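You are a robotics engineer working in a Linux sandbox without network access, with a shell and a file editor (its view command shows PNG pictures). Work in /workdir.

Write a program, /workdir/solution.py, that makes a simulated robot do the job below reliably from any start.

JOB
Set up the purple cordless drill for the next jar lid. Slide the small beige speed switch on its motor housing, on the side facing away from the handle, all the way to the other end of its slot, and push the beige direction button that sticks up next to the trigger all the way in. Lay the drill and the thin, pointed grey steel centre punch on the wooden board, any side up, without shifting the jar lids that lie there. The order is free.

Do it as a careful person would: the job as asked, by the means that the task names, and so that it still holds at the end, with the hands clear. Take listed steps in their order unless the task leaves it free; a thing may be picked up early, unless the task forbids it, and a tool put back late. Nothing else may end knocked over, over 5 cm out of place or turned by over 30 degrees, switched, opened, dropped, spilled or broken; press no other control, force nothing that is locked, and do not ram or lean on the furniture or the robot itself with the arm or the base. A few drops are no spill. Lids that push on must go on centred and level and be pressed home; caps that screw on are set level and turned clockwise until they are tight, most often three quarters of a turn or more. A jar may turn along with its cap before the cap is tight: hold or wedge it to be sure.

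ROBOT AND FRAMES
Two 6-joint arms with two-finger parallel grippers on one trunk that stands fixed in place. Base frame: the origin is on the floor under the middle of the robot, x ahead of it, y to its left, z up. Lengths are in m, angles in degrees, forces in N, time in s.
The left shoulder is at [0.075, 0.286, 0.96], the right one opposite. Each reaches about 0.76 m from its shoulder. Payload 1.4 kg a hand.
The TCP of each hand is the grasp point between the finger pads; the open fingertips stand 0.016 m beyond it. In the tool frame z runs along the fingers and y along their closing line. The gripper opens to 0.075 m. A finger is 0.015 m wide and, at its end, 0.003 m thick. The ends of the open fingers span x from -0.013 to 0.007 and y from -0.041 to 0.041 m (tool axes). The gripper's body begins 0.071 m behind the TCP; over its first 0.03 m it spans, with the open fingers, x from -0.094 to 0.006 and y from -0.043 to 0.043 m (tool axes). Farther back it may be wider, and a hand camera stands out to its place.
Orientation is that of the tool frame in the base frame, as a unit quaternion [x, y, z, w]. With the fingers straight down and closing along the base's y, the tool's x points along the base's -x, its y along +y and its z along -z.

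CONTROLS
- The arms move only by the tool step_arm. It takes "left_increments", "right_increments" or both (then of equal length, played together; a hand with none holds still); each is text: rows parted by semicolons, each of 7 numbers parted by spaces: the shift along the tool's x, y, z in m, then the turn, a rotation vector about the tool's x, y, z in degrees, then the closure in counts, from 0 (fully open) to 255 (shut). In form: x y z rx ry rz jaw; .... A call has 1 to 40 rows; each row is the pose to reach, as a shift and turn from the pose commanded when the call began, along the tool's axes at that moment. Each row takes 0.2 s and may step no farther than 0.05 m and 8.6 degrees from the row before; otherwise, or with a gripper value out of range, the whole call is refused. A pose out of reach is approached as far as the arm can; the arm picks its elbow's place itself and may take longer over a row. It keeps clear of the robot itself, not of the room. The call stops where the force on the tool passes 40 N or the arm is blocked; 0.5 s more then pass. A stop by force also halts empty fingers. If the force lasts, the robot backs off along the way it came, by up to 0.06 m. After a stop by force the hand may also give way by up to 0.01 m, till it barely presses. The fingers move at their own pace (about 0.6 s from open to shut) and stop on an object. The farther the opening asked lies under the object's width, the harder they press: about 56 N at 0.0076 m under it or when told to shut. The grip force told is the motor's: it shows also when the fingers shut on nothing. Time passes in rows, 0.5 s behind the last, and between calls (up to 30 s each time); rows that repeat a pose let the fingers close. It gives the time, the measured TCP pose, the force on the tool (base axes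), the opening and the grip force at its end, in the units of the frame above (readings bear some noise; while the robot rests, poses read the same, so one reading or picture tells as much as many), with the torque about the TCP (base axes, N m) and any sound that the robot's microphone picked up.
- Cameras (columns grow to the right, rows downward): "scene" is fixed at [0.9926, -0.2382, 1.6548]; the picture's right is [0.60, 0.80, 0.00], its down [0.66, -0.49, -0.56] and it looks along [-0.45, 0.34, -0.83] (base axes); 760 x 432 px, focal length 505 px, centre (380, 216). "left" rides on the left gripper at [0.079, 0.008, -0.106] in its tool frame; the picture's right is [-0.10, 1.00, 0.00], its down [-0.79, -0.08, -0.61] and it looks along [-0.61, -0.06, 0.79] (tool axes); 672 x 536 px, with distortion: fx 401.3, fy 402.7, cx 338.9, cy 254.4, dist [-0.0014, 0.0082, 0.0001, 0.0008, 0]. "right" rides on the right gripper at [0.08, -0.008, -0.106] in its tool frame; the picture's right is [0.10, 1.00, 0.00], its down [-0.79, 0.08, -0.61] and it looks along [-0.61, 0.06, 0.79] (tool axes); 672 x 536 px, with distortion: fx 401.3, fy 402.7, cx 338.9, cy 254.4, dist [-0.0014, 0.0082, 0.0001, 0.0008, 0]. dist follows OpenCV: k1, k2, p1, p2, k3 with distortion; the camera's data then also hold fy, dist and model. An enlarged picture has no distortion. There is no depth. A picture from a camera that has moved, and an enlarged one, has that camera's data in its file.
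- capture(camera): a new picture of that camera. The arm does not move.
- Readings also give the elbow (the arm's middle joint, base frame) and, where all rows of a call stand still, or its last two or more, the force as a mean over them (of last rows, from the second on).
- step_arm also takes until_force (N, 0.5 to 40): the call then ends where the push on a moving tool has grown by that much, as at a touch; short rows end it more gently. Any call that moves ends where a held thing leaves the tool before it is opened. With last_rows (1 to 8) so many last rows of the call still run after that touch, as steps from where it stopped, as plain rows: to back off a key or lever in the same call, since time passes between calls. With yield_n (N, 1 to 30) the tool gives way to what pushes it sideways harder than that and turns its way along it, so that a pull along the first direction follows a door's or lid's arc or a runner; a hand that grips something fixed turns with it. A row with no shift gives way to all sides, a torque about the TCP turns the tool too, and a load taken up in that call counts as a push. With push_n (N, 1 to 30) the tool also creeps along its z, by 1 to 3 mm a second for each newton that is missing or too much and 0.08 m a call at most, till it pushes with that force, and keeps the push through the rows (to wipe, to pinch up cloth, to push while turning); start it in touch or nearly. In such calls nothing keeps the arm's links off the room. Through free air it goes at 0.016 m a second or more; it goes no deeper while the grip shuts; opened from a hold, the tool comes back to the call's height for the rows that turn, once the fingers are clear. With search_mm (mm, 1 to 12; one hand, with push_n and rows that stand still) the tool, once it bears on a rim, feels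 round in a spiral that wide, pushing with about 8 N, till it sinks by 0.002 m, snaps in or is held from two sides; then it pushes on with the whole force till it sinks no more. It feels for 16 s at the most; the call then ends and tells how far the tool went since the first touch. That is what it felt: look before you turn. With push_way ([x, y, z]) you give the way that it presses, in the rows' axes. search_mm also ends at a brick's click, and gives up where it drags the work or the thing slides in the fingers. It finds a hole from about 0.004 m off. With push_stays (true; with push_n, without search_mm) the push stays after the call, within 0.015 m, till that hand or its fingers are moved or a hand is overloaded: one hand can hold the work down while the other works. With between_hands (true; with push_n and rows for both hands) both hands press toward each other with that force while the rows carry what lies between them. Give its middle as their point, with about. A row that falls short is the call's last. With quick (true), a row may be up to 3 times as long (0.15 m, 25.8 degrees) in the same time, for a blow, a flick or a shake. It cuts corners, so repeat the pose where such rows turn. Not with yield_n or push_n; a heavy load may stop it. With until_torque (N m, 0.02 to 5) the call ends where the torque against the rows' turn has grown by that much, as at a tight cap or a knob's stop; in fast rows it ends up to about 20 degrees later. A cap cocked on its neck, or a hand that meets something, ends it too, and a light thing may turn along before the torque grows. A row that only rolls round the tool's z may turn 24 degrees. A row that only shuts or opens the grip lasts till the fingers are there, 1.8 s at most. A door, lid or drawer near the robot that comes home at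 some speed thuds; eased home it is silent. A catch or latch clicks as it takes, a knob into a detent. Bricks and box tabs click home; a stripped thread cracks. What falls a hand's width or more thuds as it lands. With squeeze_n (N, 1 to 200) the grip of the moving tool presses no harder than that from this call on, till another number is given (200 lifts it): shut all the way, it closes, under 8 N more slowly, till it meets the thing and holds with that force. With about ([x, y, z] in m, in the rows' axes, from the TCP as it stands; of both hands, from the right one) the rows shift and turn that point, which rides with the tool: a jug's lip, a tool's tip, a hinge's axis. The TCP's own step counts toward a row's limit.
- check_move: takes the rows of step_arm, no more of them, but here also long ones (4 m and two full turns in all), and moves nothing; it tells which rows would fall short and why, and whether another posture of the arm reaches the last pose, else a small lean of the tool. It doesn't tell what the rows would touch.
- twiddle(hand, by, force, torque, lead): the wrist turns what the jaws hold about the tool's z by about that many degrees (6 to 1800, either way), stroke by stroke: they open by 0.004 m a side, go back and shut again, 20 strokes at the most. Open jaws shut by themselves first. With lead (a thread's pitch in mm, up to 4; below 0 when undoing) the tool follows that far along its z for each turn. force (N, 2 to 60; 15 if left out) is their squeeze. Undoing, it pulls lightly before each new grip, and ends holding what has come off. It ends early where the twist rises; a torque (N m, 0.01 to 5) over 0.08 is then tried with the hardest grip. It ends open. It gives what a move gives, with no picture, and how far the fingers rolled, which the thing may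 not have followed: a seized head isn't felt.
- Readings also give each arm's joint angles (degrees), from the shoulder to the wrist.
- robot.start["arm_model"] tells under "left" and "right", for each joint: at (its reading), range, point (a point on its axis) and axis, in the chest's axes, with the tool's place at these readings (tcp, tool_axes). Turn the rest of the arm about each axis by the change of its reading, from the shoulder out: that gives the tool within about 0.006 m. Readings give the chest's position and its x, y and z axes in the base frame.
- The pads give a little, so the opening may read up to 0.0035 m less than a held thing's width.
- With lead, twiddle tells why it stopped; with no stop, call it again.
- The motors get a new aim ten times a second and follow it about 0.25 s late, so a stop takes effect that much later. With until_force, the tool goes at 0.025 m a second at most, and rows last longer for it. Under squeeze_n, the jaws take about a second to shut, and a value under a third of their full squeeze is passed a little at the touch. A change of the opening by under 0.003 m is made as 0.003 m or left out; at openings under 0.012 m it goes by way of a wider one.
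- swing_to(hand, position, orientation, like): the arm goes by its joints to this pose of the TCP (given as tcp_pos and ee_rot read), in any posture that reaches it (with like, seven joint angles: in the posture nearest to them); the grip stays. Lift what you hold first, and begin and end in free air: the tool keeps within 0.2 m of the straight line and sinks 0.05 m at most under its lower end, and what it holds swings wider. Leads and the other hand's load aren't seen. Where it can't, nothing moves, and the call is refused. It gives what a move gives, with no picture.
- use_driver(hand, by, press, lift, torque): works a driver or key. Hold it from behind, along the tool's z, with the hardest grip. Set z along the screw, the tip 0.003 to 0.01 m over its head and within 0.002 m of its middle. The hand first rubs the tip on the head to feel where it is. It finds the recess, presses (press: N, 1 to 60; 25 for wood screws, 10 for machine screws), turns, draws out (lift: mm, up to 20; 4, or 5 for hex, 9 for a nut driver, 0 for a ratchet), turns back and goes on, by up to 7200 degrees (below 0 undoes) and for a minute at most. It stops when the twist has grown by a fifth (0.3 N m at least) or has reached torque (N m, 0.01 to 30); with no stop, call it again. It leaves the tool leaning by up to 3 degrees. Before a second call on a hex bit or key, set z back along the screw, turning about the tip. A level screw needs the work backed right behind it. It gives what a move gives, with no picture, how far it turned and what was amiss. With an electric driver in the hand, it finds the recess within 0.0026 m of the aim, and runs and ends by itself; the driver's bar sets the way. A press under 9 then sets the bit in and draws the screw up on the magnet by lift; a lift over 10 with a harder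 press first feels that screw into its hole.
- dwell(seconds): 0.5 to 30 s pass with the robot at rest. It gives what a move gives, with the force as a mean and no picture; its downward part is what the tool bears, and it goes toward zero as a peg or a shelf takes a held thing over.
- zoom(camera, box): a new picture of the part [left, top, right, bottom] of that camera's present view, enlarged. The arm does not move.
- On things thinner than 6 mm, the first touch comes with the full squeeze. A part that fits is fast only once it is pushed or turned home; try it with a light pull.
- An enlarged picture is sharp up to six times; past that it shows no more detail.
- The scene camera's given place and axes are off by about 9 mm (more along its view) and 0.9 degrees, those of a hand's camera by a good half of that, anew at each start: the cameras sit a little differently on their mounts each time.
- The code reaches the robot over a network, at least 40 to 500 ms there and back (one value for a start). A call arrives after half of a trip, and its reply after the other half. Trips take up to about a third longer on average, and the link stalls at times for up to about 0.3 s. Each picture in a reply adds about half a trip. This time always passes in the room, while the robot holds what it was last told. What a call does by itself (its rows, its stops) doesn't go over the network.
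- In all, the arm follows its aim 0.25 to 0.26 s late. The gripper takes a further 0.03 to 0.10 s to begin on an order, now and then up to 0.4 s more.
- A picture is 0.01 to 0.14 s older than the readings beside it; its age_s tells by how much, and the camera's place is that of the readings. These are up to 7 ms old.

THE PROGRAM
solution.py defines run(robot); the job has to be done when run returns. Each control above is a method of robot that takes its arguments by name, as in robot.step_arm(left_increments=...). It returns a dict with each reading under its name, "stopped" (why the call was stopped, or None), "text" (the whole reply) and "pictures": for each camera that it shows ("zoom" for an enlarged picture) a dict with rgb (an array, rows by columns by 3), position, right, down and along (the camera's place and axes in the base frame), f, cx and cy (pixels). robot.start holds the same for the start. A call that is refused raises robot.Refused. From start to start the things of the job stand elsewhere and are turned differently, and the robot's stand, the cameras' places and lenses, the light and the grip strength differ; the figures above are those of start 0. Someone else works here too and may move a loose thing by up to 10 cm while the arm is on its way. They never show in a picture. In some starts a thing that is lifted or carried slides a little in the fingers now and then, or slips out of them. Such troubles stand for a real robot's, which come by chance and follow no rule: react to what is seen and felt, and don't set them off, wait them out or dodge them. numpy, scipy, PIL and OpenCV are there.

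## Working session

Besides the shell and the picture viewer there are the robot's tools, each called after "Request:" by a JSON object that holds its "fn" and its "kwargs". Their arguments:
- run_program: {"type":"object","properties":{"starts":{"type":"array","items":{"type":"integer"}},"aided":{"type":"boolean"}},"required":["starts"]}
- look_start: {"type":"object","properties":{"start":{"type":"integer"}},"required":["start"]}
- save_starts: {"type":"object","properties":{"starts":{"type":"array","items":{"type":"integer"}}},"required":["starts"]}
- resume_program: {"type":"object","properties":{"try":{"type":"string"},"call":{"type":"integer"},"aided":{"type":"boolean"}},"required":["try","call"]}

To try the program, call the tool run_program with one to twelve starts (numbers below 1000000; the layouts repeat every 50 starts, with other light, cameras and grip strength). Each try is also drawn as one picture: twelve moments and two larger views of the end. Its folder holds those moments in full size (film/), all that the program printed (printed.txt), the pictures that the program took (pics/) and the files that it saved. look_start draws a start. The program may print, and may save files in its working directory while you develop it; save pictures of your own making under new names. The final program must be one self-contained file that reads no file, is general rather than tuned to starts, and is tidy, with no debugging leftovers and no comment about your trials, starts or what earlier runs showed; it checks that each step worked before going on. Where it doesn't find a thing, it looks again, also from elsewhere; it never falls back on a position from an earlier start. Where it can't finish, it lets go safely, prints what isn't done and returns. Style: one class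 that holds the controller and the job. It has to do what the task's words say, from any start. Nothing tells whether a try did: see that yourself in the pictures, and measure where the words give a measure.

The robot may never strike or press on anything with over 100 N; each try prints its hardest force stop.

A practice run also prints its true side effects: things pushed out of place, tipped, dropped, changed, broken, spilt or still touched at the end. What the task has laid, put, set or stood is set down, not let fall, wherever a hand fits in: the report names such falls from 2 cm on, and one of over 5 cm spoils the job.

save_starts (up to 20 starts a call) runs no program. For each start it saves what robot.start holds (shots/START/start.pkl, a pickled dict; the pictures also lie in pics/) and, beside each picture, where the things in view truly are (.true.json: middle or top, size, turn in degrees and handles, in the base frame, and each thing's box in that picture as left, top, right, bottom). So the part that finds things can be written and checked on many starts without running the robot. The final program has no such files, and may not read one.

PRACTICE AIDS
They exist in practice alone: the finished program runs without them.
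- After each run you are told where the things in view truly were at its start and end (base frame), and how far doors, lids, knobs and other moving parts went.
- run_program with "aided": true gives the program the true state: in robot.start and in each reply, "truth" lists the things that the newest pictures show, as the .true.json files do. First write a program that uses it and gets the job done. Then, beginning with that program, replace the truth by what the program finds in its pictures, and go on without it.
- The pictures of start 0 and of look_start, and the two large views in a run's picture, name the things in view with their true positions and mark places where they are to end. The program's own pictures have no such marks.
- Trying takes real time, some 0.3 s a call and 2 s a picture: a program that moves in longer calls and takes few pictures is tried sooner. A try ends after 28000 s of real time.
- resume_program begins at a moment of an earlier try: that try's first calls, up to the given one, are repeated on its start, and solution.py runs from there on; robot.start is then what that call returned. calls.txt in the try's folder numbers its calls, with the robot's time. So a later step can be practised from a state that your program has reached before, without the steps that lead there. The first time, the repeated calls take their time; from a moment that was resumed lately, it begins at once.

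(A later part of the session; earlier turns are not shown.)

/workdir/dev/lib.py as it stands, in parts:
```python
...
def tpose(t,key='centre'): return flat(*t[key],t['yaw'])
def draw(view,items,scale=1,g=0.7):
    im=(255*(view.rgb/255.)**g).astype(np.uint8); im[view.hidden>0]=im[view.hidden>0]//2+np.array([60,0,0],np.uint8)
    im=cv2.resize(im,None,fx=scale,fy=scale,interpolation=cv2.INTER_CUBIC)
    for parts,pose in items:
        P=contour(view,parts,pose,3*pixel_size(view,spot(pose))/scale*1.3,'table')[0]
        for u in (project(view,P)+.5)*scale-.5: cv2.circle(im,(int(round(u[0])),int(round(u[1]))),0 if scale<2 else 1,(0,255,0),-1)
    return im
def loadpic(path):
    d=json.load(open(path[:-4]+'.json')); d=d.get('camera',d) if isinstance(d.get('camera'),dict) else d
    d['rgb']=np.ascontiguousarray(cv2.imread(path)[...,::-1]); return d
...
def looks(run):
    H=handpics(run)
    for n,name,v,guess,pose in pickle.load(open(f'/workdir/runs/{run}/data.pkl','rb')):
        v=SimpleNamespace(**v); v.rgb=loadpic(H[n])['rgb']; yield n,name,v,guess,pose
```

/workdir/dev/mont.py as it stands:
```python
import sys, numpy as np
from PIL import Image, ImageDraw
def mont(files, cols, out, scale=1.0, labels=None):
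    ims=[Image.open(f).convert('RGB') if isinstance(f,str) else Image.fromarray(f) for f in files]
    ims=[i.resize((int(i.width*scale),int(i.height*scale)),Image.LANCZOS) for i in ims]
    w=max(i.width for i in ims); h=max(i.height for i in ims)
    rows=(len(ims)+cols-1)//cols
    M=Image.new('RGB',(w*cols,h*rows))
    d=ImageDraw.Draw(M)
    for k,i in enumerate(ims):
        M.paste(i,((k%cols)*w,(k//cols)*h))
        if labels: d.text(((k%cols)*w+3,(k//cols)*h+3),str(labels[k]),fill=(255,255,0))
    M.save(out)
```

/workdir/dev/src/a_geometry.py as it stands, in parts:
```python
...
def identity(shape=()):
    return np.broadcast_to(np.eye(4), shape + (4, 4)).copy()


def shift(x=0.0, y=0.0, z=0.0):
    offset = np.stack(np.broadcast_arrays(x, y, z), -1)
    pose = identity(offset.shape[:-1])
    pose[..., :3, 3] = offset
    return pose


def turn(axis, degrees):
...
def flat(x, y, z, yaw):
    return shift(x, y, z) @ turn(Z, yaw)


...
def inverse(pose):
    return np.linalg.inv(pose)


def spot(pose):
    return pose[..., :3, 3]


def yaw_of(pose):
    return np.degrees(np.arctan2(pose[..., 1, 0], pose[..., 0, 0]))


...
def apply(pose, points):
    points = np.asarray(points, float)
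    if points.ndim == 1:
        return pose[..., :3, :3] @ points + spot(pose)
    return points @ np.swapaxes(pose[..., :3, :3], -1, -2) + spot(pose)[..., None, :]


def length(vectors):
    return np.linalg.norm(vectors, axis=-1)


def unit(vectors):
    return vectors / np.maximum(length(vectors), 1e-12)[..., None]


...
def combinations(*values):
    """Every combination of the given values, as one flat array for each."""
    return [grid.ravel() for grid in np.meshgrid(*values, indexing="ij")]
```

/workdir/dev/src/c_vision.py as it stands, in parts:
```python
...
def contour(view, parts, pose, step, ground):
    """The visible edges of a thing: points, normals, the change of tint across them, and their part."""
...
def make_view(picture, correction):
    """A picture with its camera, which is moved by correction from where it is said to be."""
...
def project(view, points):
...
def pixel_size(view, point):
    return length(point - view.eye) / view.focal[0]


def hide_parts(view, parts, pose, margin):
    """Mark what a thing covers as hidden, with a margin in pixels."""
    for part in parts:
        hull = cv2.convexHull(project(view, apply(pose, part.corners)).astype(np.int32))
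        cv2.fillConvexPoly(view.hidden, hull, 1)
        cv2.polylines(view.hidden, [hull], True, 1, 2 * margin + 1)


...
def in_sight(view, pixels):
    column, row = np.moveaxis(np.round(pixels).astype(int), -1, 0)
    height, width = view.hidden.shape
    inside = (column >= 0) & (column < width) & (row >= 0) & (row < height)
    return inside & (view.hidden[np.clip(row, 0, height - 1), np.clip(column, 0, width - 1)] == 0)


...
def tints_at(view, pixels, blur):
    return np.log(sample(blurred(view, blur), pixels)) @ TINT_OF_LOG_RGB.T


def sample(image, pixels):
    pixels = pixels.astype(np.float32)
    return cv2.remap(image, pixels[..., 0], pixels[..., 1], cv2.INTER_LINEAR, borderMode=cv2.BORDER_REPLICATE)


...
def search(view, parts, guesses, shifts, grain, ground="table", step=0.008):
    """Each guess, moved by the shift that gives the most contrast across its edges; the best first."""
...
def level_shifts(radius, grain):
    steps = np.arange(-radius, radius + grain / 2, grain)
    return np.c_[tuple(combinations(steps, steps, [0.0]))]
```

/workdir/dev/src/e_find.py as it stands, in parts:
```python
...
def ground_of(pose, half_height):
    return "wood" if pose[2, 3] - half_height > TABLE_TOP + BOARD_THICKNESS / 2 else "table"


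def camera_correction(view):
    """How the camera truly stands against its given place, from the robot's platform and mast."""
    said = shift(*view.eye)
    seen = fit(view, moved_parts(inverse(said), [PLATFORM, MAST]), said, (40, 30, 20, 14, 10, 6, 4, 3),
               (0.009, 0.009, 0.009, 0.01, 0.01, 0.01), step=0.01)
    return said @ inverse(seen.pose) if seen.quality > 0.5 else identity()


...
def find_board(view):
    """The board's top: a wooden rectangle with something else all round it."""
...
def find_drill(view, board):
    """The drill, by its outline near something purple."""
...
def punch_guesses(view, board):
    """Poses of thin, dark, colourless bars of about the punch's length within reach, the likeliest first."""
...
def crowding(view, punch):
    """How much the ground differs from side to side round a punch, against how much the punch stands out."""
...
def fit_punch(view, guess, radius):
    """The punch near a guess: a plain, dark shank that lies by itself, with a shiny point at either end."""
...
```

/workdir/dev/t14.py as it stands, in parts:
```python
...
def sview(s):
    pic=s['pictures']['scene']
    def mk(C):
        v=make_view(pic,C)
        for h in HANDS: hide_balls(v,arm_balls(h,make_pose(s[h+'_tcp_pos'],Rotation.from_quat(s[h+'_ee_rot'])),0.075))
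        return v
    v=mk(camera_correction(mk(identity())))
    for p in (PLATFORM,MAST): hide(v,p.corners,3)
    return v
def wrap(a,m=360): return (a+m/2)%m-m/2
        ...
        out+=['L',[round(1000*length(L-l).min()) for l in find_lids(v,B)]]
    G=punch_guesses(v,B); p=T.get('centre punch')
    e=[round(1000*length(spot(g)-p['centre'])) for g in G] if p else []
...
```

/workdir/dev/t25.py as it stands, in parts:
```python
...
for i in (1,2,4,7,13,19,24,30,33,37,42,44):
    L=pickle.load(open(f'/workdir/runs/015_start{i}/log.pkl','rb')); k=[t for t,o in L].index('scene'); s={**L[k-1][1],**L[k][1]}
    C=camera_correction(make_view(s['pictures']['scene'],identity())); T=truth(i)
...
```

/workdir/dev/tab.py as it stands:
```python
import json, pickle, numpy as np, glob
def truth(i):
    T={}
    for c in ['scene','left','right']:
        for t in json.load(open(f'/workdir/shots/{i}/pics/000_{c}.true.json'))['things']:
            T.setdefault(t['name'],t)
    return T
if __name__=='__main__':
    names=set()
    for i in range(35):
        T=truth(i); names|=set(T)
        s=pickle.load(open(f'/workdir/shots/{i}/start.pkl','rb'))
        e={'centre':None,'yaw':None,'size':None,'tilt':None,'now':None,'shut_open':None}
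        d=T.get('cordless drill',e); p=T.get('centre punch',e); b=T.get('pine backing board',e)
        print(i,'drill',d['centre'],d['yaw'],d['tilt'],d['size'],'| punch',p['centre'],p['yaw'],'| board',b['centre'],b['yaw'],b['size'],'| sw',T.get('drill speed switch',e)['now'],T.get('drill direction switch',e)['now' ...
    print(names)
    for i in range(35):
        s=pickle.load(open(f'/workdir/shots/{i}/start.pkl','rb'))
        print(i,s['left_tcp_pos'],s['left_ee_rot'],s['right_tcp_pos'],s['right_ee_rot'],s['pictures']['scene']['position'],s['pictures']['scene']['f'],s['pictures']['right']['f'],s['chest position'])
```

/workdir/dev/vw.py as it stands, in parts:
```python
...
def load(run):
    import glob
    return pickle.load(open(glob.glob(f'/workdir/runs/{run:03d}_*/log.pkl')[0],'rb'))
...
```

```bash
cd /workdir
for s in 4 1 19 7 40 32; do echo "== $s"; grep -E "tips q" runs/019_start$s/detail.txt | awk '{print $3,$4,$5,$6,$7}' | head -9 | tr '\n' ';'; echo; done
cd dev; cat > t29.py <<'E'
from t14 import *
ims=[];labs=[]
for s,k in ((4,0),(4,1),(1,2),(1,3),(19,-1),(32,1)):
    L=open(f'/workdir/runs/019_start{s}/detail.txt').read().split('\n'); N=[(int(L[i-1].split()[1]),l.split()[2]) for i,l in enumerate(L) if 'tips q' in l]
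    n,q=N[k]; im=cv2.imread(f'/workdir/runs/019_start{s}/o{n:03d}.jpg')[...,::-1]; ims.append(np.ascontiguousarray(im[130:400,130:560])); labs.append(f'{s} #{n} {q}')
mont(ims,3,'/workdir/view/f1.png',1.2,labs)
E
python3 t29.py
```

```text
== 4
0.69 [-0.1 4.3 3.3] ;0.62 [-0.1 4.2 4.2] ;0.72 [-0.3 4.7 3.9] ;0.56 [-0.1 4.3 3.6] ;0.65 [-0.3 4.3 3.4] ;0.58 [-0.2 4.4 3.8] ;0.69 [-0.4 4.4 3.9] ;0.60 [-0.3 4.4 3.8] ;0.66 [-0.4 4.6 3.7] ;
== 1
0.82 [-2.3 -4.4 1. ];0.58 [ 5.7 2.3 -6.7];0.48 [ 5.5 2.1 -6.9];0.39 [0.1 5.8 3.2] ;0.62 [ 5.8 2. -6.4];0.60 [ 5.8 2.2 -6.2];0.52 [ 4.9 2.5 -6.8];0.36 [-0.2 5.9 3.9] ;0.60 [ 5.3 2.1 -6.2];
== 19
0.85 [-2.9 -0.9 0.3] ;0.61 [ 4.2 0.4 -4.4];0.65 [ 4.1 0.6 -5.5];0.70 [ 4.1 0.1 -4.5];0.55 [ 4. 0.9 -5.1];
== 7
0.77 [ 3.8 0.4 -8.1];0.72 [ 1.6 2.6 -1.1];0.76 [ 1.2 2.7 -1.3];
== 40
0.85 [-4.2 -3.5 0.2] ;0.72 [ 3.1 4.2 -3.6];0.91 [ 3.2 4.3 -4.3];
== 32
0.72 [ 3.1 1.3 -5.6];0.73 [ 2.8 1.5 -6.;0.79 [ 2.7 1.2 -6.;0.75 [ 7.1 -4. -3.4];0.74 [ 7.3 -3.6 -3.4];0.78 [ 6.9 -4.1 -3.1];
```

View /workdir/view/f1.png

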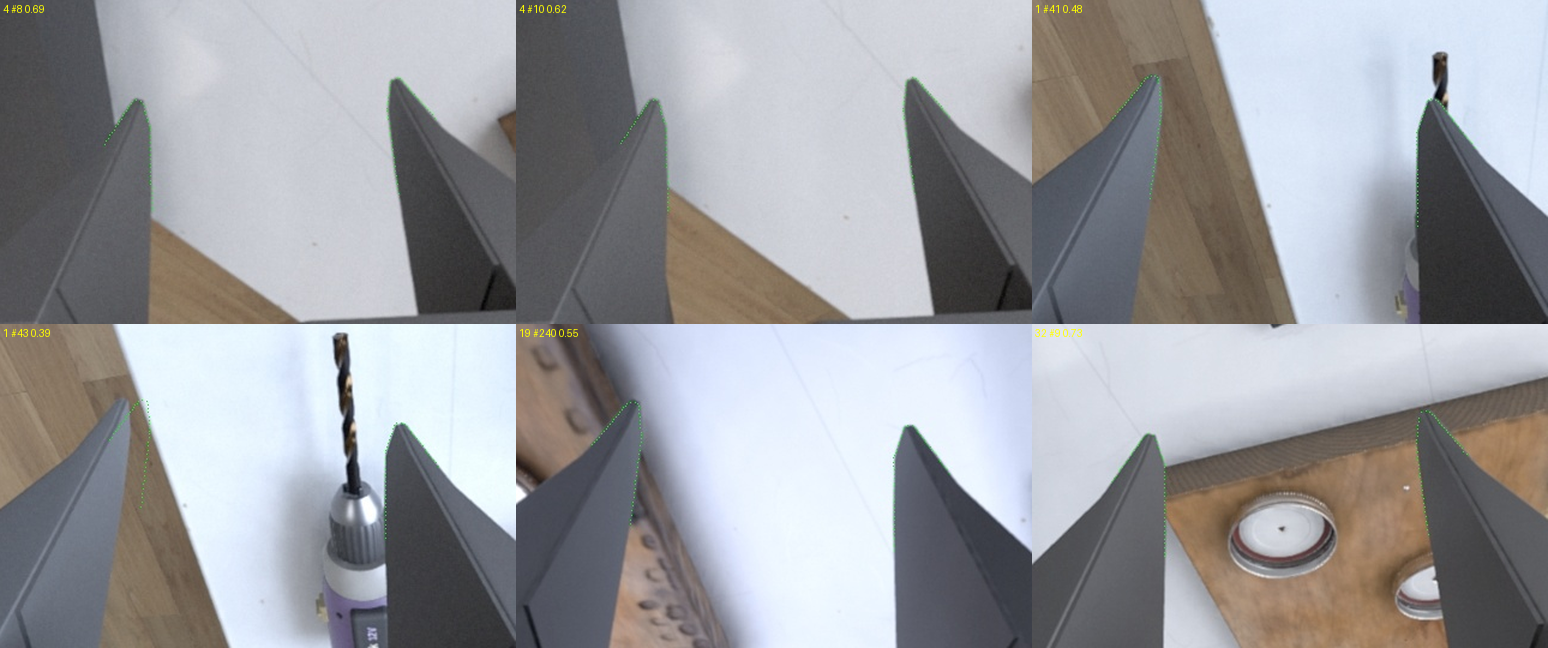

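```bash
cd /workdir/dev; cat > t30.py <<'E'
from t14 import *
ims=[];labs=[]
for run,mx in (('019_start4',5),('019_start19',4),('019_start32',1),('019_start7',2)):
    c=0
    for n,name,v,guess,pose in looks(run):
        if name!='punch' or c>=mx: continue
        if run[-2:]=='t4' and 95<n<340: continue
        if run[-2:]=='19' and n not in (19,66,69,92,95,98) and c>0: continue
        f=fit_punch(v,guess,0.036); u=project(v,spot(guess)).astype(int); u=np.clip(u,(110,130),(560,400)); c+=1
        ims.append(np.ascontiguousarray(draw(v,[(PUNCH,f.pose)],2)[2*u[1]-260:2*u[1]+260,2*u[0]-160:2*u[0]+160])); labs.append(f'{run[9:]} #{n} q{f.quality:.2f} c{crowding(v,f.pose):.2f}')
mont(ims,6,'/workdir/view/p4.png',0.8,labs); print(len(ims))
E
python3 t30.py; grep -E "fit punch" ../runs/019_start19/detail.txt | awk '{print $4}' | tr '\n' ' '; grep -E "SURVEY" ../runs/019_start4/detail.txt | tail -7; grep -E "capture scene" ../runs/019_start4/detail.txt | tail -7 | cut -c1-140
```

```text
9
0.17 0.17 0.19 0.18 0.14 0.19 0.12 0.19 0.13 0.19 0.18 0.19 0.15 0.18 0.17 0.18 0.18 SURVEY [('B', [645, 241, 793], 40), ('drill', [379, 72, 793], -159), ('punch', [589, 283, 798], -44)] lids 2
SURVEY [('B', [645, 241, 793], 40), ('drill', [379, 72, 793], -159), ('punch', [588, 283, 798], -44)] lids 2
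SURVEY [('B', [645, 241, 793], 40), ('drill', [379, 75, 793], -158), ('punch', [587, 285, 798], -44)] lids 2
SURVEY [('B', [645, 241, 793], 40), ('drill', [564, 170, 826], -125), ('punch', [404, 582, 765], -45)] lids 2
SURVEY [('B', [645, 241, 793], 40), ('drill', [564, 169, 826], -125), ('punch', [396, 582, 765], 134)] lids 2
SURVEY [('B', [645, 241, 793], 40), ('drill', [564, 169, 826], -125), ('punch', [128, 540, 765], -39)] lids 2
SURVEY [('B', [645, 241, 793], 40), ('drill', [564, 170, 826], -125), ('punch', [127, 541, 765], -39)] lids 2
  # 302 capture scene D=([566, 160, 883], -127.0, 74) P=([598, 273, 798], 136.0, 30) B=([647, 241, 776], 40.0, 0) sw=0.009 tr=-0.0
  # 312 capture scene D=([565, 168, 826], -126.0, 90) P=([598, 273, 798], 136.0, 30) B=([647, 240, 776], 40.0, 0) sw=0.009
  # 327 capture scene D=([565, 168, 826], -126.0, 90) P=([598, 273, 798], 136.0, 30) B=([647, 240, 776], 40.0, 0) sw=0.009
  # 353 capture scene D=([565, 168, 826], -126.0, 90) P=([598, 273, 798], 136.0, 30) B=([647, 240, 776], 40.0, 0) sw=0.009
  # 368 capture scene D=([565, 168, 826], -126.0, 90) P=([598, 273, 798], 136.0, 30) B=([647, 240, 776], 40.0, 0) sw=0.009
  # 392 capture scene D=([565, 168, 826], -126.0, 90) P=([598, 273, 798], 136.0, 30) B=([647, 240, 776], 40.0, 0) sw=0.009
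  # 413 capture scene D=([565, 168, 826], -126.0, 90) P=([598, 273, 798], 136.0, 30) B=([647, 240, 776], 40.0, 0) sw=0.009
```

View /workdir/view/p4.png

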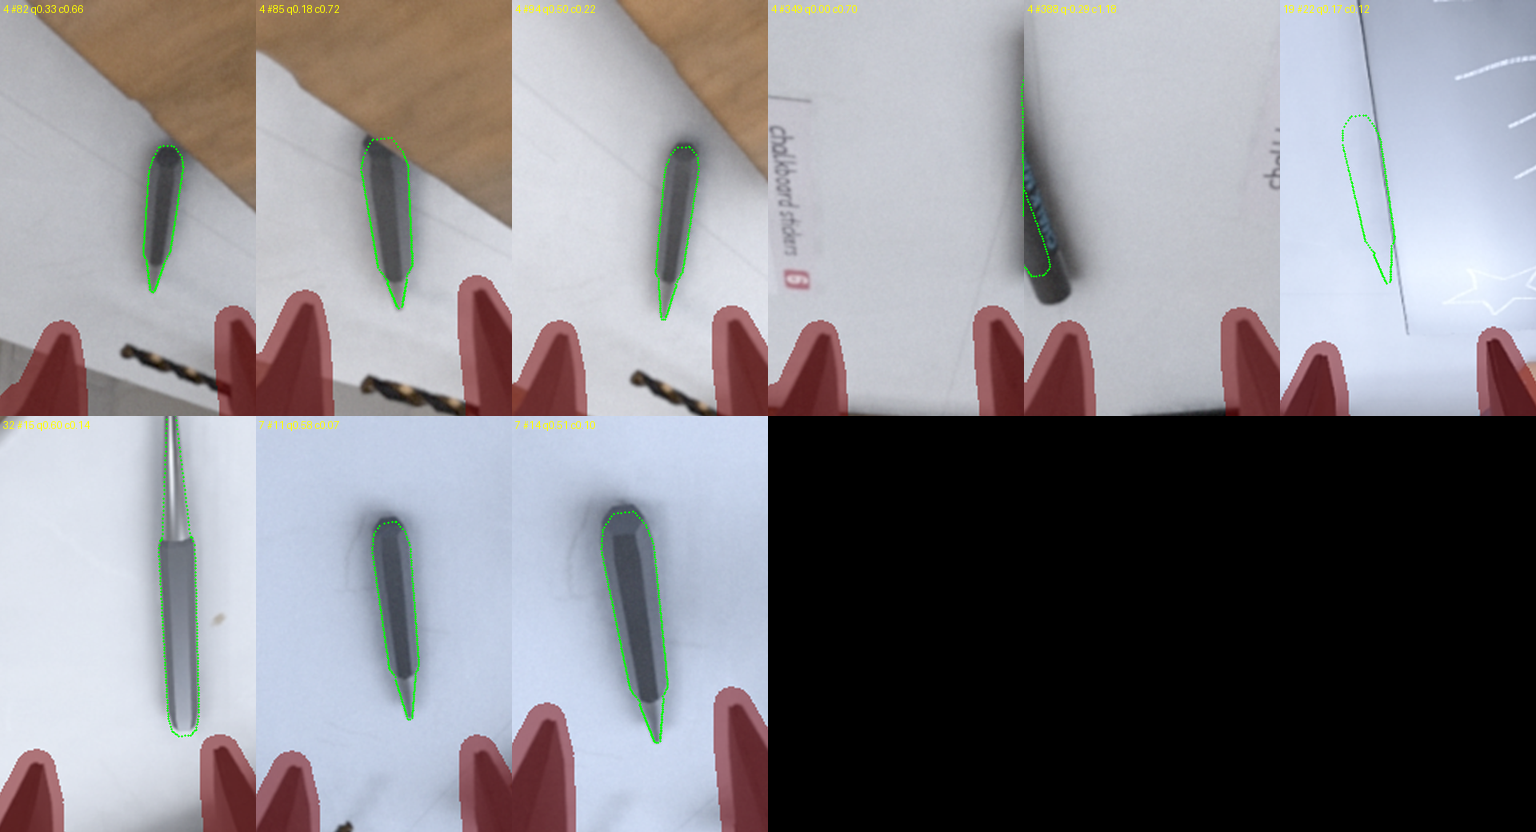

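```bash
cd /workdir/dev; cat >> lib.py <<'E'
def zooms(run):
    """(call, zoom view, quality logged, guess xyz, true punch centre)"""
    L=open(f'/workdir/runs/{run}/detail.txt').read().split('\n')
    F=sorted(glob.glob(f'/workdir/runs/{run}/pics/*.png'),key=lambda f:int(os.path.basename(f).split('_')[0]))[3:]
    C=camera_correction(make_view(loadpic([f for f in F if 'scene' in f][0]),identity())); Z=iter([f for f in F if 'zoom' in f]); cam=None; P=None
    for l in L:
        if 'capture' in l:
            cam=l.split()[3]; n=int(l.split()[1]); m=re.search(r'P=\(\[(.*?)\], (.*?),',l)
            if m: P=flat(*np.array(eval(m[1]))/1000,float(m[2]))@shift(x=0.017)@turn(Z_,180)
        if 'punch?' in l and cam=='scene':
            yield n,next(Z),C,float(l.split()[2]),np.array([float(x) for x in l.split('[')[1].strip(']').split()])/1000,P
Z_=2
E
cat > t31.py <<'E'
from t14 import *
ims=[];labs=[]
for s in (4,1,32,19,7,40):
    seen=[]
    for n,f,C,q,x,P in zooms(f'019_start{s}'):
        real=P is not None and length(x[:2]-spot(P)[:2])<0.035
        if (real or q>0.2) and all(length(x-y)>0.03 or (real and abs(q-qq)>0.15) for y,qq in seen):
            seen.append((x,q)); v=make_view(loadpic(f),C); u=np.clip(project(v,x).astype(int),(190,190),np.array(v.rgb.shape[1::-1])-190)
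            ims.append(np.ascontiguousarray((255*(v.rgb/255.)**.8).astype(np.uint8)[u[1]-190:u[1]+190,u[0]-190:u[0]+190])); labs.append(f"{s} #{n} {'REAL' if real else ''} {q:.2f}")
mont(ims,7,'/workdir/view/p5.png',0.6,labs); print(len(ims))
E
python3 t31.py; grep -m14 -E "punch\?|capture" ../runs/019_start19/detail.txt | cut -c1-120
```

```text
18
  # 3 capture scene D=([312, -538, 793], 90.0, 90) P=([201, -58, 765], 92.0, 0) B=([577, -220, 776], -106.0, 0) sw=0.0 b
  # 4 capture scene D=([312, -538, 793], 90.0, 90) P=([201, -58, 765], 92.0, 0) B=([577, -220, 776], -106.0, 0) sw=0.0 b
  punch? q 0.29 seen 1.00 [608 357 765]
  punch? q -0.03 seen 1.00 [413 497 765]
  punch? q -0.15 seen 1.00 [523 176 765]
  punch? q 0.26 seen 1.00 [197 -40 765]
  punch? q 0.17 seen 1.00 [477 341 765]
  punch? q -0.11 seen 1.00 [684 247 765]
  punch? q 0.17 seen 1.00 [512 348 765]
  punch? q -0.02 seen 1.00 [449  87 765]
  punch? q 0.19 seen 1.00 [ 498 -406  765]
  punch? q 0.24 seen 1.00 [ 425 -385  765]
  punch? q -0.15 seen 1.00 [660 432 765]
  punch? q -0.10 seen 1.00 [ 610 -437  765]
```

View /workdir/view/p5.png

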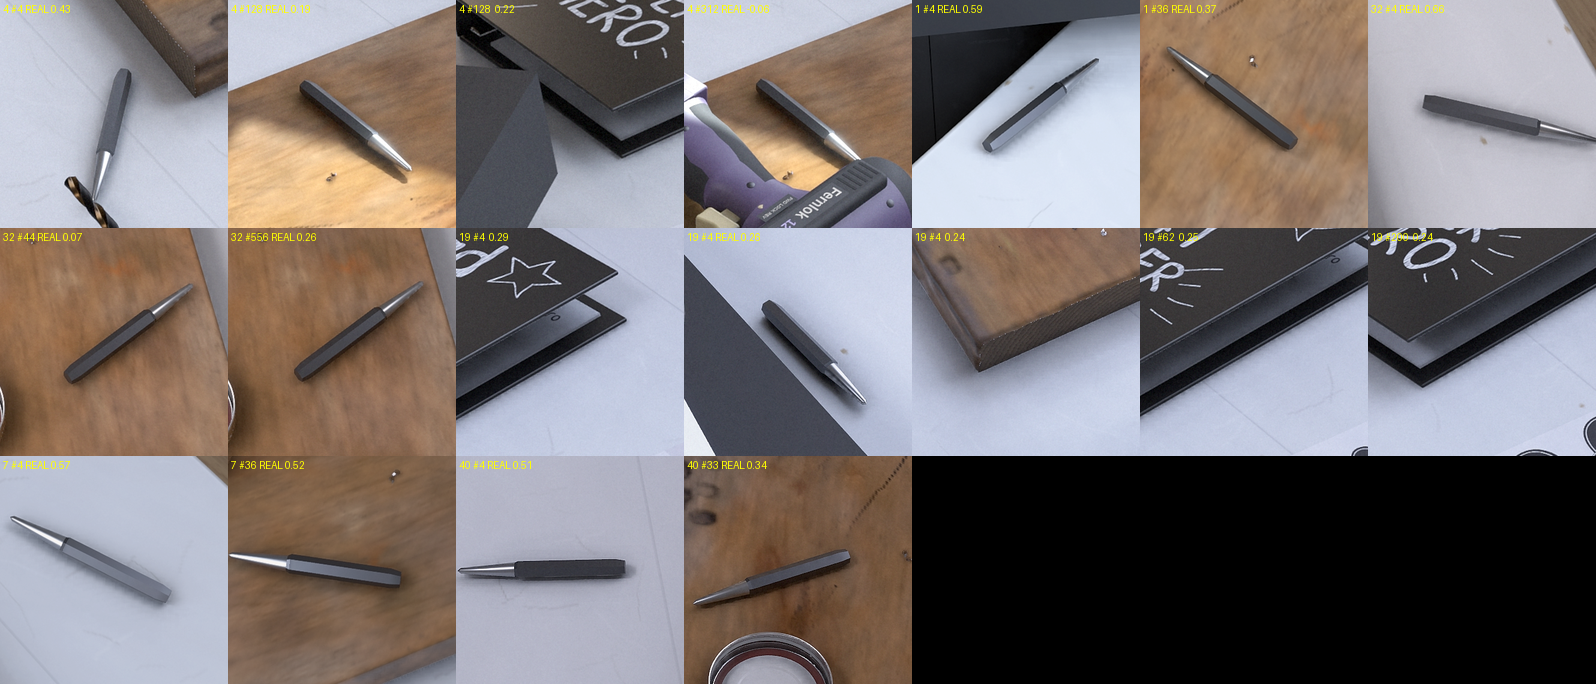

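```bash
cd /workdir/dev; cat > mkpunch.py <<'E'
"""adds labelled punch samples of runs to /workdir/dev/punchset/"""
from t14 import *
os.makedirs('punchset',exist_ok=True)
def put(name,v,g,real,P=None):
    d={**vars(v),'blurs':{}}; d['rgb']=cv2.imencode('.png',v.rgb)[1]; d['hidden']=cv2.imencode('.png',v.hidden)[1]
    pickle.dump((d,g,real,P),open(f'punchset/{name}.pkl','wb'))
for run in sys.argv[1:]:
    if run=='015':
        for i in (1,2,4,7,13,19,24,30,33,37,42,44):
            L=pickle.load(open(f'/workdir/runs/015_start{i}/log.pkl','rb')); k=[t for t,o in L].index('scene'); s={**L[k-1][1],**L[k][1]}
            C=camera_correction(make_view(s['pictures']['scene'],identity())); T=truth(i); P=tpose(T['centre punch'])@shift(x=0.017)@turn(Z,180)
            for t,o in L:
                if t.startswith('zoom') and t[5:] in T and not (i==19 and 'punch' in t):
                    put(f'015_{i}_z{t[5:8]}',make_view(o['pictures']['zoom'],C),tpose(T[t[5:]])@turn(Z,90) if 'marker' in t else P,'punch' in t,P)
                if t=='punch': put(f'015_{i}_hand',make_view(list(o['pictures'].values())[0],identity()),P,True,P)
        continue
    F=sorted(glob.glob(f'/workdir/runs/{run}/pics/*.png'),key=lambda f:int(os.path.basename(f).split('_')[0])); seen=[]; last=None; Ps={}
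    for n,f,C,q,x,P in zooms(run):
        Ps[n]=P; real=P is not None and length(x[:2]-spot(P)[:2])<0.035
        if sum(length(x-y)<0.012 for y in seen)>=(3 if real else 1): continue
        seen.append(x); sc=[g for g in F[:F.index(f)] if 'scene' in g][-1]
        if sc!=last: v=make_view(loadpic(sc),C); last=sc; B=find_board(v); G=punch_guesses(v,B); D=find_drill(v,B)
        g=min(G,key=lambda g:length(spot(g)-x))
        if length(spot(g)-x)>0.04: continue
        z=make_view(loadpic(f),C)
        if D is not None: hide_parts(z,DRILL,D,6)
        put(f'{run[:3]}_{run[9:]}_z{os.path.basename(f)[:-9]}',z,g,real,P)
    c=0
    for n,name,v,guess,pose in looks(run):
        if name=='punch':
            P=Ps[max(k for k in Ps if k<n)]; real=P is not None and length(spot(guess)[:2]-spot(P)[:2])<0.04
            c+=not real
            if real or c<5: put(f'{run[:3]}_{run[9:]}_h{n}',v,guess,real,P)
E
cat >> lib.py <<'E'
def punchset():
    for f in sorted(glob.glob('/workdir/dev/punchset/*.pkl')):
        d,g,real,P=pickle.load(open(f,'rb')); d['rgb']=cv2.imdecode(d['rgb'],1); d['hidden']=cv2.imdecode(d['hidden'],0)
        yield os.path.basename(f)[:-4],SimpleNamespace(**d),g,real,P
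E
(python3 mkpunch.py 015 018_start21 019_start4 019_start1 019_start40 &  python3 mkpunch.py 019_start32 019_start19 019_start7; wait) 2>&1 | tail -5; ls punchset | wc -l; du -sh punchset; python3 -c "
from lib import *
print(sum(r for n,v,g,r,P in punchset()))"
```

```text
147
63M	punchset
67
```

```bash
cd /workdir/dev; cat > t32.py <<'E'
from t14 import *
def sharpness(view, points, normals):
    """How sharply the tint changes across points, within about a millimetre of them; nan where they are hidden."""
    lines = project(view, points[:, None] + normals[:, None] * np.linspace(-0.00125, 0.00125, 6)[:, None])
    tints = tints_at(view, lines, 0.0003 / pixel_size(view, points[0]))
    change = length((tints[:, 2:] - tints[:, :-2]) * TINT_WEIGHTS).max(1)
    return np.where(in_sight(view, lines[:, 2]), change, np.nan)
def groups(view,pose):
    points,normals,_,owner=contour(view,PUNCH,pose,0.0015,'table'); x,y,_=apply(inverse(pose),points).T*1000
    out=[]
    s=sharpness(view,points,normals)
    for side in (y>0,y<0):
        shank=side&(np.abs(x)<26)
        out+=[np.nanmedian(s[shank]),np.nanmedian(s[side&(x>40)&(x<64)])]
        for along in (-0.052,0.058):
            m=shank&(np.abs(x)<9); out.append(np.nanmedian(sharpness(view,points[m]+along*pose[:3,0],normals[m])))
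    out.append(np.nanmedian(s[(normals@pose[:3,0]<-0.4)&(x<0)]))
    return np.array(out)
import warnings; warnings.simplefilter('ignore')
def score(g):
    e=np.nan_to_num(np.minimum(g[[0,4,1,5,8]]/0.25,1),nan=0.7); c=np.nan_to_num(np.minimum(g[[2,3,6,7]]/0.25,1),nan=0.3)
    return e.mean()-np.sort(c)[-2:].mean()*0.6
def fp(view,guess,radius):
    ground = ground_of(guess, PUNCH_HALF_HEIGHT)
    guesses = guess @ turn(Z, np.arange(-12, 13, 3))
    start = search(view, PUNCH[:1], guesses, level_shifts(radius, 0.002), 0.002, ground, 0.003)[0]
    shank = fit(view, PUNCH[:1], start, (3, 2, 1.5, 1, 1), (0.01, 0.01, 0.002, 0.01, 0.01, 0.2), ground, 0.001)
    R=[]
    for end, along in zip(*combinations((0, 180), np.arange(-0.012, 0.013, 0.0015))):
        pose=shank.pose@turn(Z,end)@shift(x=along); g=groups(view,pose); R.append((score(g),g,pose))
    return max(R,key=lambda r:r[0])+(shank.quality,)
if __name__=='__main__':
    rows=[]
    for n,v,g,real,P in punchset():
        s,G,pose,q=fp(v,g,0.036 if '_h' in n else 0.02); rows.append((real,s,n,G,q,crowding(v,pose),round(wrap(yaw_of(pose)-yaw_of(P))) if real else ''))
    for real in (True,False):
        R=sorted([r for r in rows if r[0]==real],key=lambda r:r[1]*(1 if real else -1))
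        for r in R[:14]: print(int(r[0]),f'{r[1]:.2f}',r[2].ljust(14),'sh',r[3][[0,4]].round(2),'tp',r[3][[1,5]].round(2),'butt',r[3][8].round(2),'none',r[3][[2,6,3,7]].round(2),f'q{r[4]:.2f} cr{r[5]:.2f}',r[6])
    print([r[2] for r in rows if r[0] and abs(r[6])>20])
E
time python3 t32.py
```

```text
1 0.37 015_24_hand    sh [0.33 0.16] tp [0.17 0.08] butt 0.22 none [0.22 0.06 0.03 0.02] q0.37 cr0.31 -179
1 0.40 015_19_hand    sh [0.32 0.32] tp [0.41 0.18] butt 0.04 none [0.07 0.01 0.23 0.08] q0.38 cr0.11 1
1 0.42 015_7_hand     sh [0.23 0.29] tp [0.03 0.19] butt 0.35 none [0.02 0.02 0.04 0.24] q0.33 cr0.15 3
1 0.47 015_44_hand    sh [0.13 0.47] tp [0.21 0.21] butt 0.86 none [0.02 0.02 0.07 0.95] q0.43 cr0.18 1
1 0.54 015_33_hand    sh [0.44 0.49] tp [0.09 0.36] butt 0.08 none [0.07 0.06 0.01 0.09] q0.40 cr0.45 -178
1 0.56 015_13_hand    sh [0.27 0.47] tp [0.12 0.56] butt 0.26 none [0.02 0.02 0.04 0.5 ] q0.38 cr0.11 4
1 0.56 015_1_hand     sh [0.22 0.4 ] tp [0.03 0.02] butt 0.74 none [0.01 0.   0.03 0.02] q0.62 cr0.86 1
1 0.59 019_19_z079    sh [0.54 0.42] tp [0.47 0.06] butt 0.07 none [0.03 0.02 0.02 0.06] q0.60 cr0.20 -1
1 0.60 019_19_z102    sh [0.54 0.42] tp [0.54 0.05] butt 0.07 none [0.02 0.02 0.03 0.06] q0.52 cr0.19 -1
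1 0.61 019_4_z195     sh [0.52 0.24] tp [0.61 0.26] butt 0.09 none [0.05 0.08 0.09 0.12] q0.54 cr0.64 -1
1 0.63 019_19_z010    sh [0.41 0.54] tp [0.18 0.04] butt 0.25 none [0.08 0.03 0.02 0.02] q0.61 cr0.25 179
1 0.63 019_40_z006    sh [0.53 0.89] tp [0.51 0.77] butt 0.62 none [0.02 0.02 0.05 0.69] q0.38 cr0.13 3
1 0.65 015_30_zcen    sh [0.6  0.13] tp [0.5  0.11] butt 0.52 none [0.02 0.02 0.06 0.05] q0.53 cr0.19 1
1 0.66 019_40_z073    sh [0.19 0.43] tp [0.3  0.51] butt 0.04 none [0.05 0.04 0.05 0.04] q0.42 cr0.16 1
0 0.79 019_4_z229     sh [0.22 0.84] tp [0.38 0.82] butt 0.54 none [0.02 0.05 0.06 0.09] q0.41 cr0.42 
0 0.78 019_4_z158     sh [0.19 0.83] tp [0.34 0.76] butt 0.25 none [0.03 0.08 0.05 0.07] q0.40 cr0.40 
0 0.68 018_21_h184    sh [0.2  0.57] tp [0.08 0.5 ] butt 0.3 none [0.05 0.04 0.04  nan] q0.42 cr0.56 
0 0.63 019_4_z436     sh [0.26 0.24] tp [ nan 0.32] butt 0.12 none [0.05 0.09  nan  nan] q0.38 cr0.34 
0 0.61 018_21_h252    sh [0.33 0.29] tp [0.23 0.08] butt nan none [0.03  nan 0.05 0.07] q0.39 cr0.53 
0 0.59 019_19_z015    sh [0.92 0.24] tp [0.27 0.19] butt 0.09 none [0.02 0.03 0.11 0.08] q0.56 cr0.81 
0 0.57 015_24_zcha    sh [0.58 0.92] tp [0.13 0.38] butt 0.06 none [0.07 0.08 0.08 0.03] q0.49 cr1.07 
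0 0.57 019_4_z165     sh [0.25 0.41] tp [0.09 0.51] butt 0.12 none [0.07 0.02 0.1  0.06] q0.36 cr1.21 
0 0.56 018_21_z057    sh [0.39 0.25] tp [0.03 0.03] butt 0.5 none [0.01 0.01 0.04 0.03] q0.30 cr1.13 
0 0.55 018_21_z307    sh [0.4  0.26] tp [0.03 0.03] butt 0.53 none [0.01 0.01 0.05 0.03] q0.30 cr1.18 
0 0.54 015_13_zcha    sh [0.06 1.08] tp [nan nan] butt 1.0 none [0.02 0.02  nan  nan] q0.62 cr1.00 
0 0.53 015_19_zcha    sh [0.19 0.23] tp [0.22 0.34] butt 0.05 none [0.06 0.06 0.05 0.12] q0.36 cr0.77 
0 0.52 015_42_zcha    sh [nan nan] tp [nan nan] butt nan none [nan nan nan nan] q0.00 cr1.00 
0 0.52 015_44_zcha    sh [nan nan] tp [nan nan] butt nan none [nan nan nan nan] q0.00 cr1.00 
['015_24_hand', '015_30_hand', '015_33_hand', '015_4_hand', '019_19_z010']
real	0m19.276s
user	0m18.859s
sys	0m0.334s
```

```bash
cd /workdir/dev; cat > t33.py <<'E'
from t32 import *
A={True:[],False:[]}
for n,v,g,real,P in punchset():
    s,G,pose,q=fp(v,g,0.036 if '_h' in n else 0.02)
    x,y=np.meshgrid(np.arange(-60,95,0.8),np.arange(-20,20,0.8)); px=project(v,apply(pose,np.dstack([x,y,0*x])/1000))
    im=sample(v.rgb,px); im=(255*(im/255.)**.8).astype(np.uint8); im[~in_sight(v,px)]//=3
    cv2.putText(im,n[1:]+f' {s:.2f}',(1,8),0,0.3,(255,255,0)); A[real].append((s,im))
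ims=[im for s,im in sorted(A[True],key=lambda a:a[0])][:48]+[im for s,im in sorted(A[False],key=lambda a:-a[0])][:56]
cv2.imwrite('/workdir/view/p6.png',np.vstack([np.hstack(ims[k:k+8]) for k in range(0,len(ims),8)])[...,::-1])
E
python3 t33.py
```

```text
(no output)
```

View /workdir/view/p6.png

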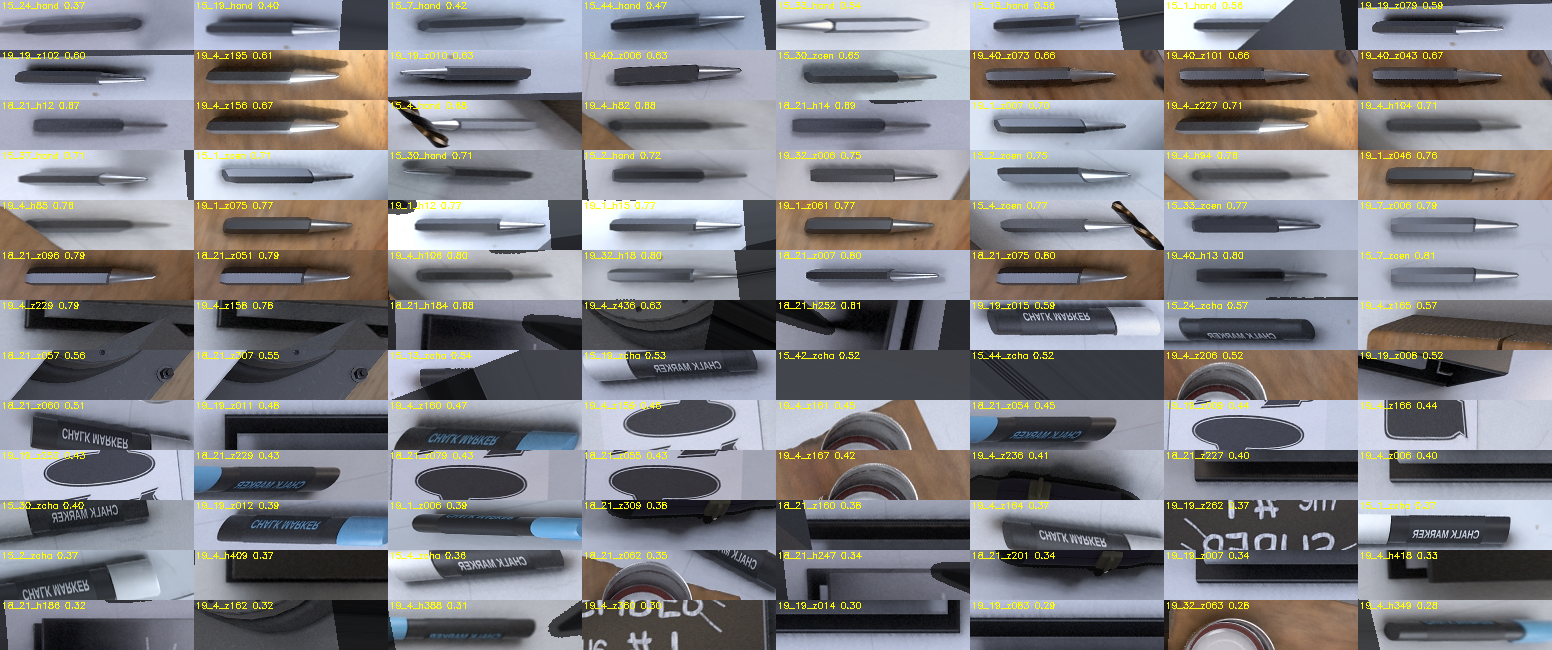

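```bash
cd /workdir/dev; cat > t34.py <<'E'
from t14 import *
import warnings; warnings.simplefilter('ignore')
def profiles(view, pose, ground):
    """tints across the outline"""
    points,normals,changes,owner=contour(view,PUNCH,pose,0.0015,ground); x,y,_=apply(inverse(pose),points).T*1000
    offs=np.arange(-3,10.1,0.5)/1000
    lines=project(view,points[:,None]+normals[:,None]*offs[:,None])
    T=tints_at(view,lines,0.0003/pixel_size(view,spot(pose))); T[~in_sight(view,lines)]=np.nan
    return x,y,normals@pose[:3,0],T,changes,offs*1000
def feats(view,pose,ground):
    x,y,ax,T,ch,offs=profiles(view,pose,ground)
    way=unit((np.array(TINTS[ground])-TINTS['steel'])*TINT_WEIGHTS)*TINT_WEIGHTS
    G=T@way
    near=np.abs(offs[1:-1])<=1.01
    signed=np.max((G[:,2:]-G[:,:-2])[:,near],1); uns=np.max(length((T[:,2:]-T[:,:-2])*TINT_WEIGHTS),1,where=near,initial=0)
    far=offs[1:-1]>=2.4; out=np.max(length((T[:,2:]-T[:,:-2])*TINT_WEIGHTS),1,where=far,initial=0)
    sh=[(np.abs(x)<26)&(s*y>0) for s in (1,-1)]; tp=[(x>40)&(x<64)&(s*y>0) for s in (1,-1)]; bt=(ax<-0.4)&(x<0); tip=x>=60
    xs,ys=np.meshgrid(np.arange(-22,25,1.5),np.arange(-3,3.1,1.5)); px=project(view,apply(pose,np.dstack([xs,ys,np.full_like(xs,4)])/1000)); I=tints_at(view,px,0.0003/pixel_size(view,spot(pose)))
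    inner=np.percentile(I@way,30); letter=np.abs(np.diff(I[...,0],axis=1)).mean()
    ring=np.nanmean(G[:,offs>=6],1)-inner; ring2=np.nanmean(G[:,(offs>=2)&(offs<=4)],1)-inner
    R=np.array([np.nanmedian(ring[m]) for m in sh+tp+[bt,tip]]); R2=np.array([np.nanmedian(ring2[m]) for m in sh+tp+[bt]])
    return dict(sh=np.array([np.nanmedian(uns[m]) for m in sh]),ss=np.array([np.nanmedian(signed[m]) for m in sh]),tp=np.array([np.nanmedian(uns[m]) for m in tp]),bt=np.nanmedian(uns[bt]),R=R,R2=R2,letter=letter,
        out=np.nanmean(np.minimum(out/0.25,1)),col=length(np.median(I,(0,1))[1:]))
def score(f):
    sat=lambda a,t,n=0.5: np.nan_to_num(np.clip(np.asarray(a)/t,0,1),nan=n)
    return 0.3*sat(f['sh'],0.25).min()+0.2*sat(f['tp'],0.25).mean()+0.1*sat(f['bt'],0.25)+0.4*np.sort(sat(f['R'],0.4))[:2].mean()-0.6*np.nan_to_num(f['out'],nan=1)-3*f['letter']
def fp(view,guess,radius):
    ground = ground_of(guess, PUNCH_HALF_HEIGHT)
    guesses = guess @ turn(Z, np.arange(-12, 13, 3))
    start = search(view, PUNCH[:1], guesses, level_shifts(radius, 0.002), 0.002, ground, 0.003)[0]
    shank = fit(view, PUNCH[:1], start, (3, 2, 1.5, 1, 1), (0.01, 0.01, 0.002, 0.01, 0.01, 0.2), ground, 0.001)
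    R=[]
    for end, along in zip(*combinations((0, 180), np.arange(-0.012, 0.013, 0.002))):
        pose=shank.pose@turn(Z,end)@shift(x=along); f=feats(view,pose,ground); R.append((score(f),f,pose))
    return max(R,key=lambda r:r[0])+(shank.quality,)
if __name__=='__main__':
    rows=[]
    for n,v,g,real,P in punchset():
        if n.endswith('hand'): continue
        s,f,pose,q=fp(v,g,0.036 if '_h' in n else 0.02); rows.append((real,s,n,f,q,round(wrap(yaw_of(pose)-yaw_of(P))) if real else ''))
    for real in (True,False):
        R=sorted([r for r in rows if r[0]==real],key=lambda r:r[1]*(1 if real else -1))
        for r in R[:10]: print(int(r[0]),f'{r[1]:.2f}',r[2].ljust(13),*[f'{k}{np.round(v,2)}' for k,v in r[3].items() if k not in ('R2','ss')],f'q{r[4]:.2f}',r[5])
    print([r[2] for r in rows if r[0] and abs(r[5])>20])
E
time python3 t34.py | sed 's/  */ /g; s/0\././g'
```

```text
1 .48 019_19_z102 sh[.56 .42] tp[.75 .1 ] bt.84 R[1.21 .71 1.18 .98 1.22 1.18] letter.009999999776482582 out.69 col.20000000298023224 q.52 -1
1 .51 015_30_zcen sh[.62 .13] tp[.5 .13] bt.26 R[1.18 1.16 1.41 1.36 1.25 1.44] letter.019999999552965164 out.4 col.12999999523162842 q.53 1
1 .52 019_19_z079 sh[.56 .42] tp[.68 .08] bt.35 R[1.23 .75 1.22 1. 1.22 1.22] letter.019999999552965164 out.61 col.20000000298023224 q.60 -1
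1 .52 019_1_z007 sh[.85 .08] tp[.86 .12] bt.49 R[1.24 1.31 1.15 1.23 1.38 1.13] letter.019999999552965164 out.28 col.17000000178813934 q.77 1
1 .53 019_19_z010 sh[.55 .41] tp[.64 .07] bt.25 R[1.23 .75 1.22 1.01 1.22 1.23] letter.009999999776482582 out.6 col.20000000298023224 q.61 -1
1 .53 015_1_zcen sh[.84 .08] tp[.86 .16] bt.3 R[1.24 1.32 1.16 1.25 1.36 1.14] letter.019999999552965164 out.28 col.18000000715255737 q.72 1
1 .54 019_40_z101 sh[.2 .42] tp[.68 .41] bt.4 R[.91 .95 .85 .88 .95 .9 ] letter.019999999552965164 out.59 col.17000000178813934 q.56 0
1 .54 019_40_z043 sh[.21 .43] tp[.7 .46] bt.58 R[.92 .97 .84 .88 .89 .88] letter.019999999552965164 out.59 col.17000000178813934 q.59 0
1 .54 019_40_z073 sh[.2 .41] tp[.62 .43] bt.36 R[.9 .95 .85 .88 .95 .9 ] letter.019999999552965164 out.59 col.15000000596046448 q.42 1
1 .58 019_4_z195 sh[.53 .25] tp[.52 .41] bt.52 R[.76 .79 .8 .96 .74 .91] letter.019999999552965164 out.62 col.10999999940395355 q.54 -1
0 .58 018_21_z054 sh[.32 .8 ] tp[.1 .37] bt.81 R[.46 1.22 1.14 1.24 .92 1.25] letter.009999999776482582 out.52 col.11999999731779099 q.56 
0 .58 018_21_z229 sh[.36 .8 ] tp[.07 .42] bt.31 R[.45 1.22 1.2 1.24 .92 1.25] letter.009999999776482582 out.52 col.11999999731779099 q.54 
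0 .56 019_19_z007 sh[.32 .99] tp[.9 .18] bt.38 R[2.11 1.22 2.06 .96 2.1 .99] letter.03999999910593033 out.46 col.12999999523162842 q.65 
0 .55 015_1_zcha sh[.54 1.12] tp[.14 .19] bt1.28 R[.9 1.39 .45 1.39 1.35 1.4 ] letter.009999999776482582 out.57 col.15000000596046448 q.52 
0 .54 019_4_z229 sh[.24 .89] tp[.42 .82] bt.55 R[1.69 1.14 1.42 1.15 2.31 1.27] letter.05000000074505806 out.5 col.03999999910593033 q.41 
0 .53 019_19_z014 sh[.3 1.05] tp[.79 .21] bt.23 R[2.26 .9 2.22 1.15 1.12 1.3 ] letter.05000000074505806 out.5 col.15000000596046448 q.62 
0 .52 019_19_z083 sh[.31 1.05] tp[.79 .17] bt.23 R[2.25 .89 2.21 1.14 1.1 1.27] letter.05000000074505806 out.5 col.12999999523162842 q.61 
0 .50 019_4_z158 sh[.56 .43] tp[.19 .51] bt.48 R[1.09 1.48 1.11 2.25 1.26 2.33] letter.05000000074505806 out.54 col.05000000074505806 q.40 
0 .49 019_19_z011 sh[.19 .99] tp[.98 .79] bt.88 R[.9 2.25 .96 2.16 1.97 1.05] letter.03999999910593033 out.54 col.17000000178813934 q.45 
0 .49 018_21_z227 sh[.13 .86] tp[.91 .22] bt.67 R[2.04 1.09 2.07 .87 2.03 1.1 ] letter.03999999910593033 out.39 col.05999999865889549 q.40 
[]
real	0m20.397s
user	0m19.789s
sys	0m0.443s
```

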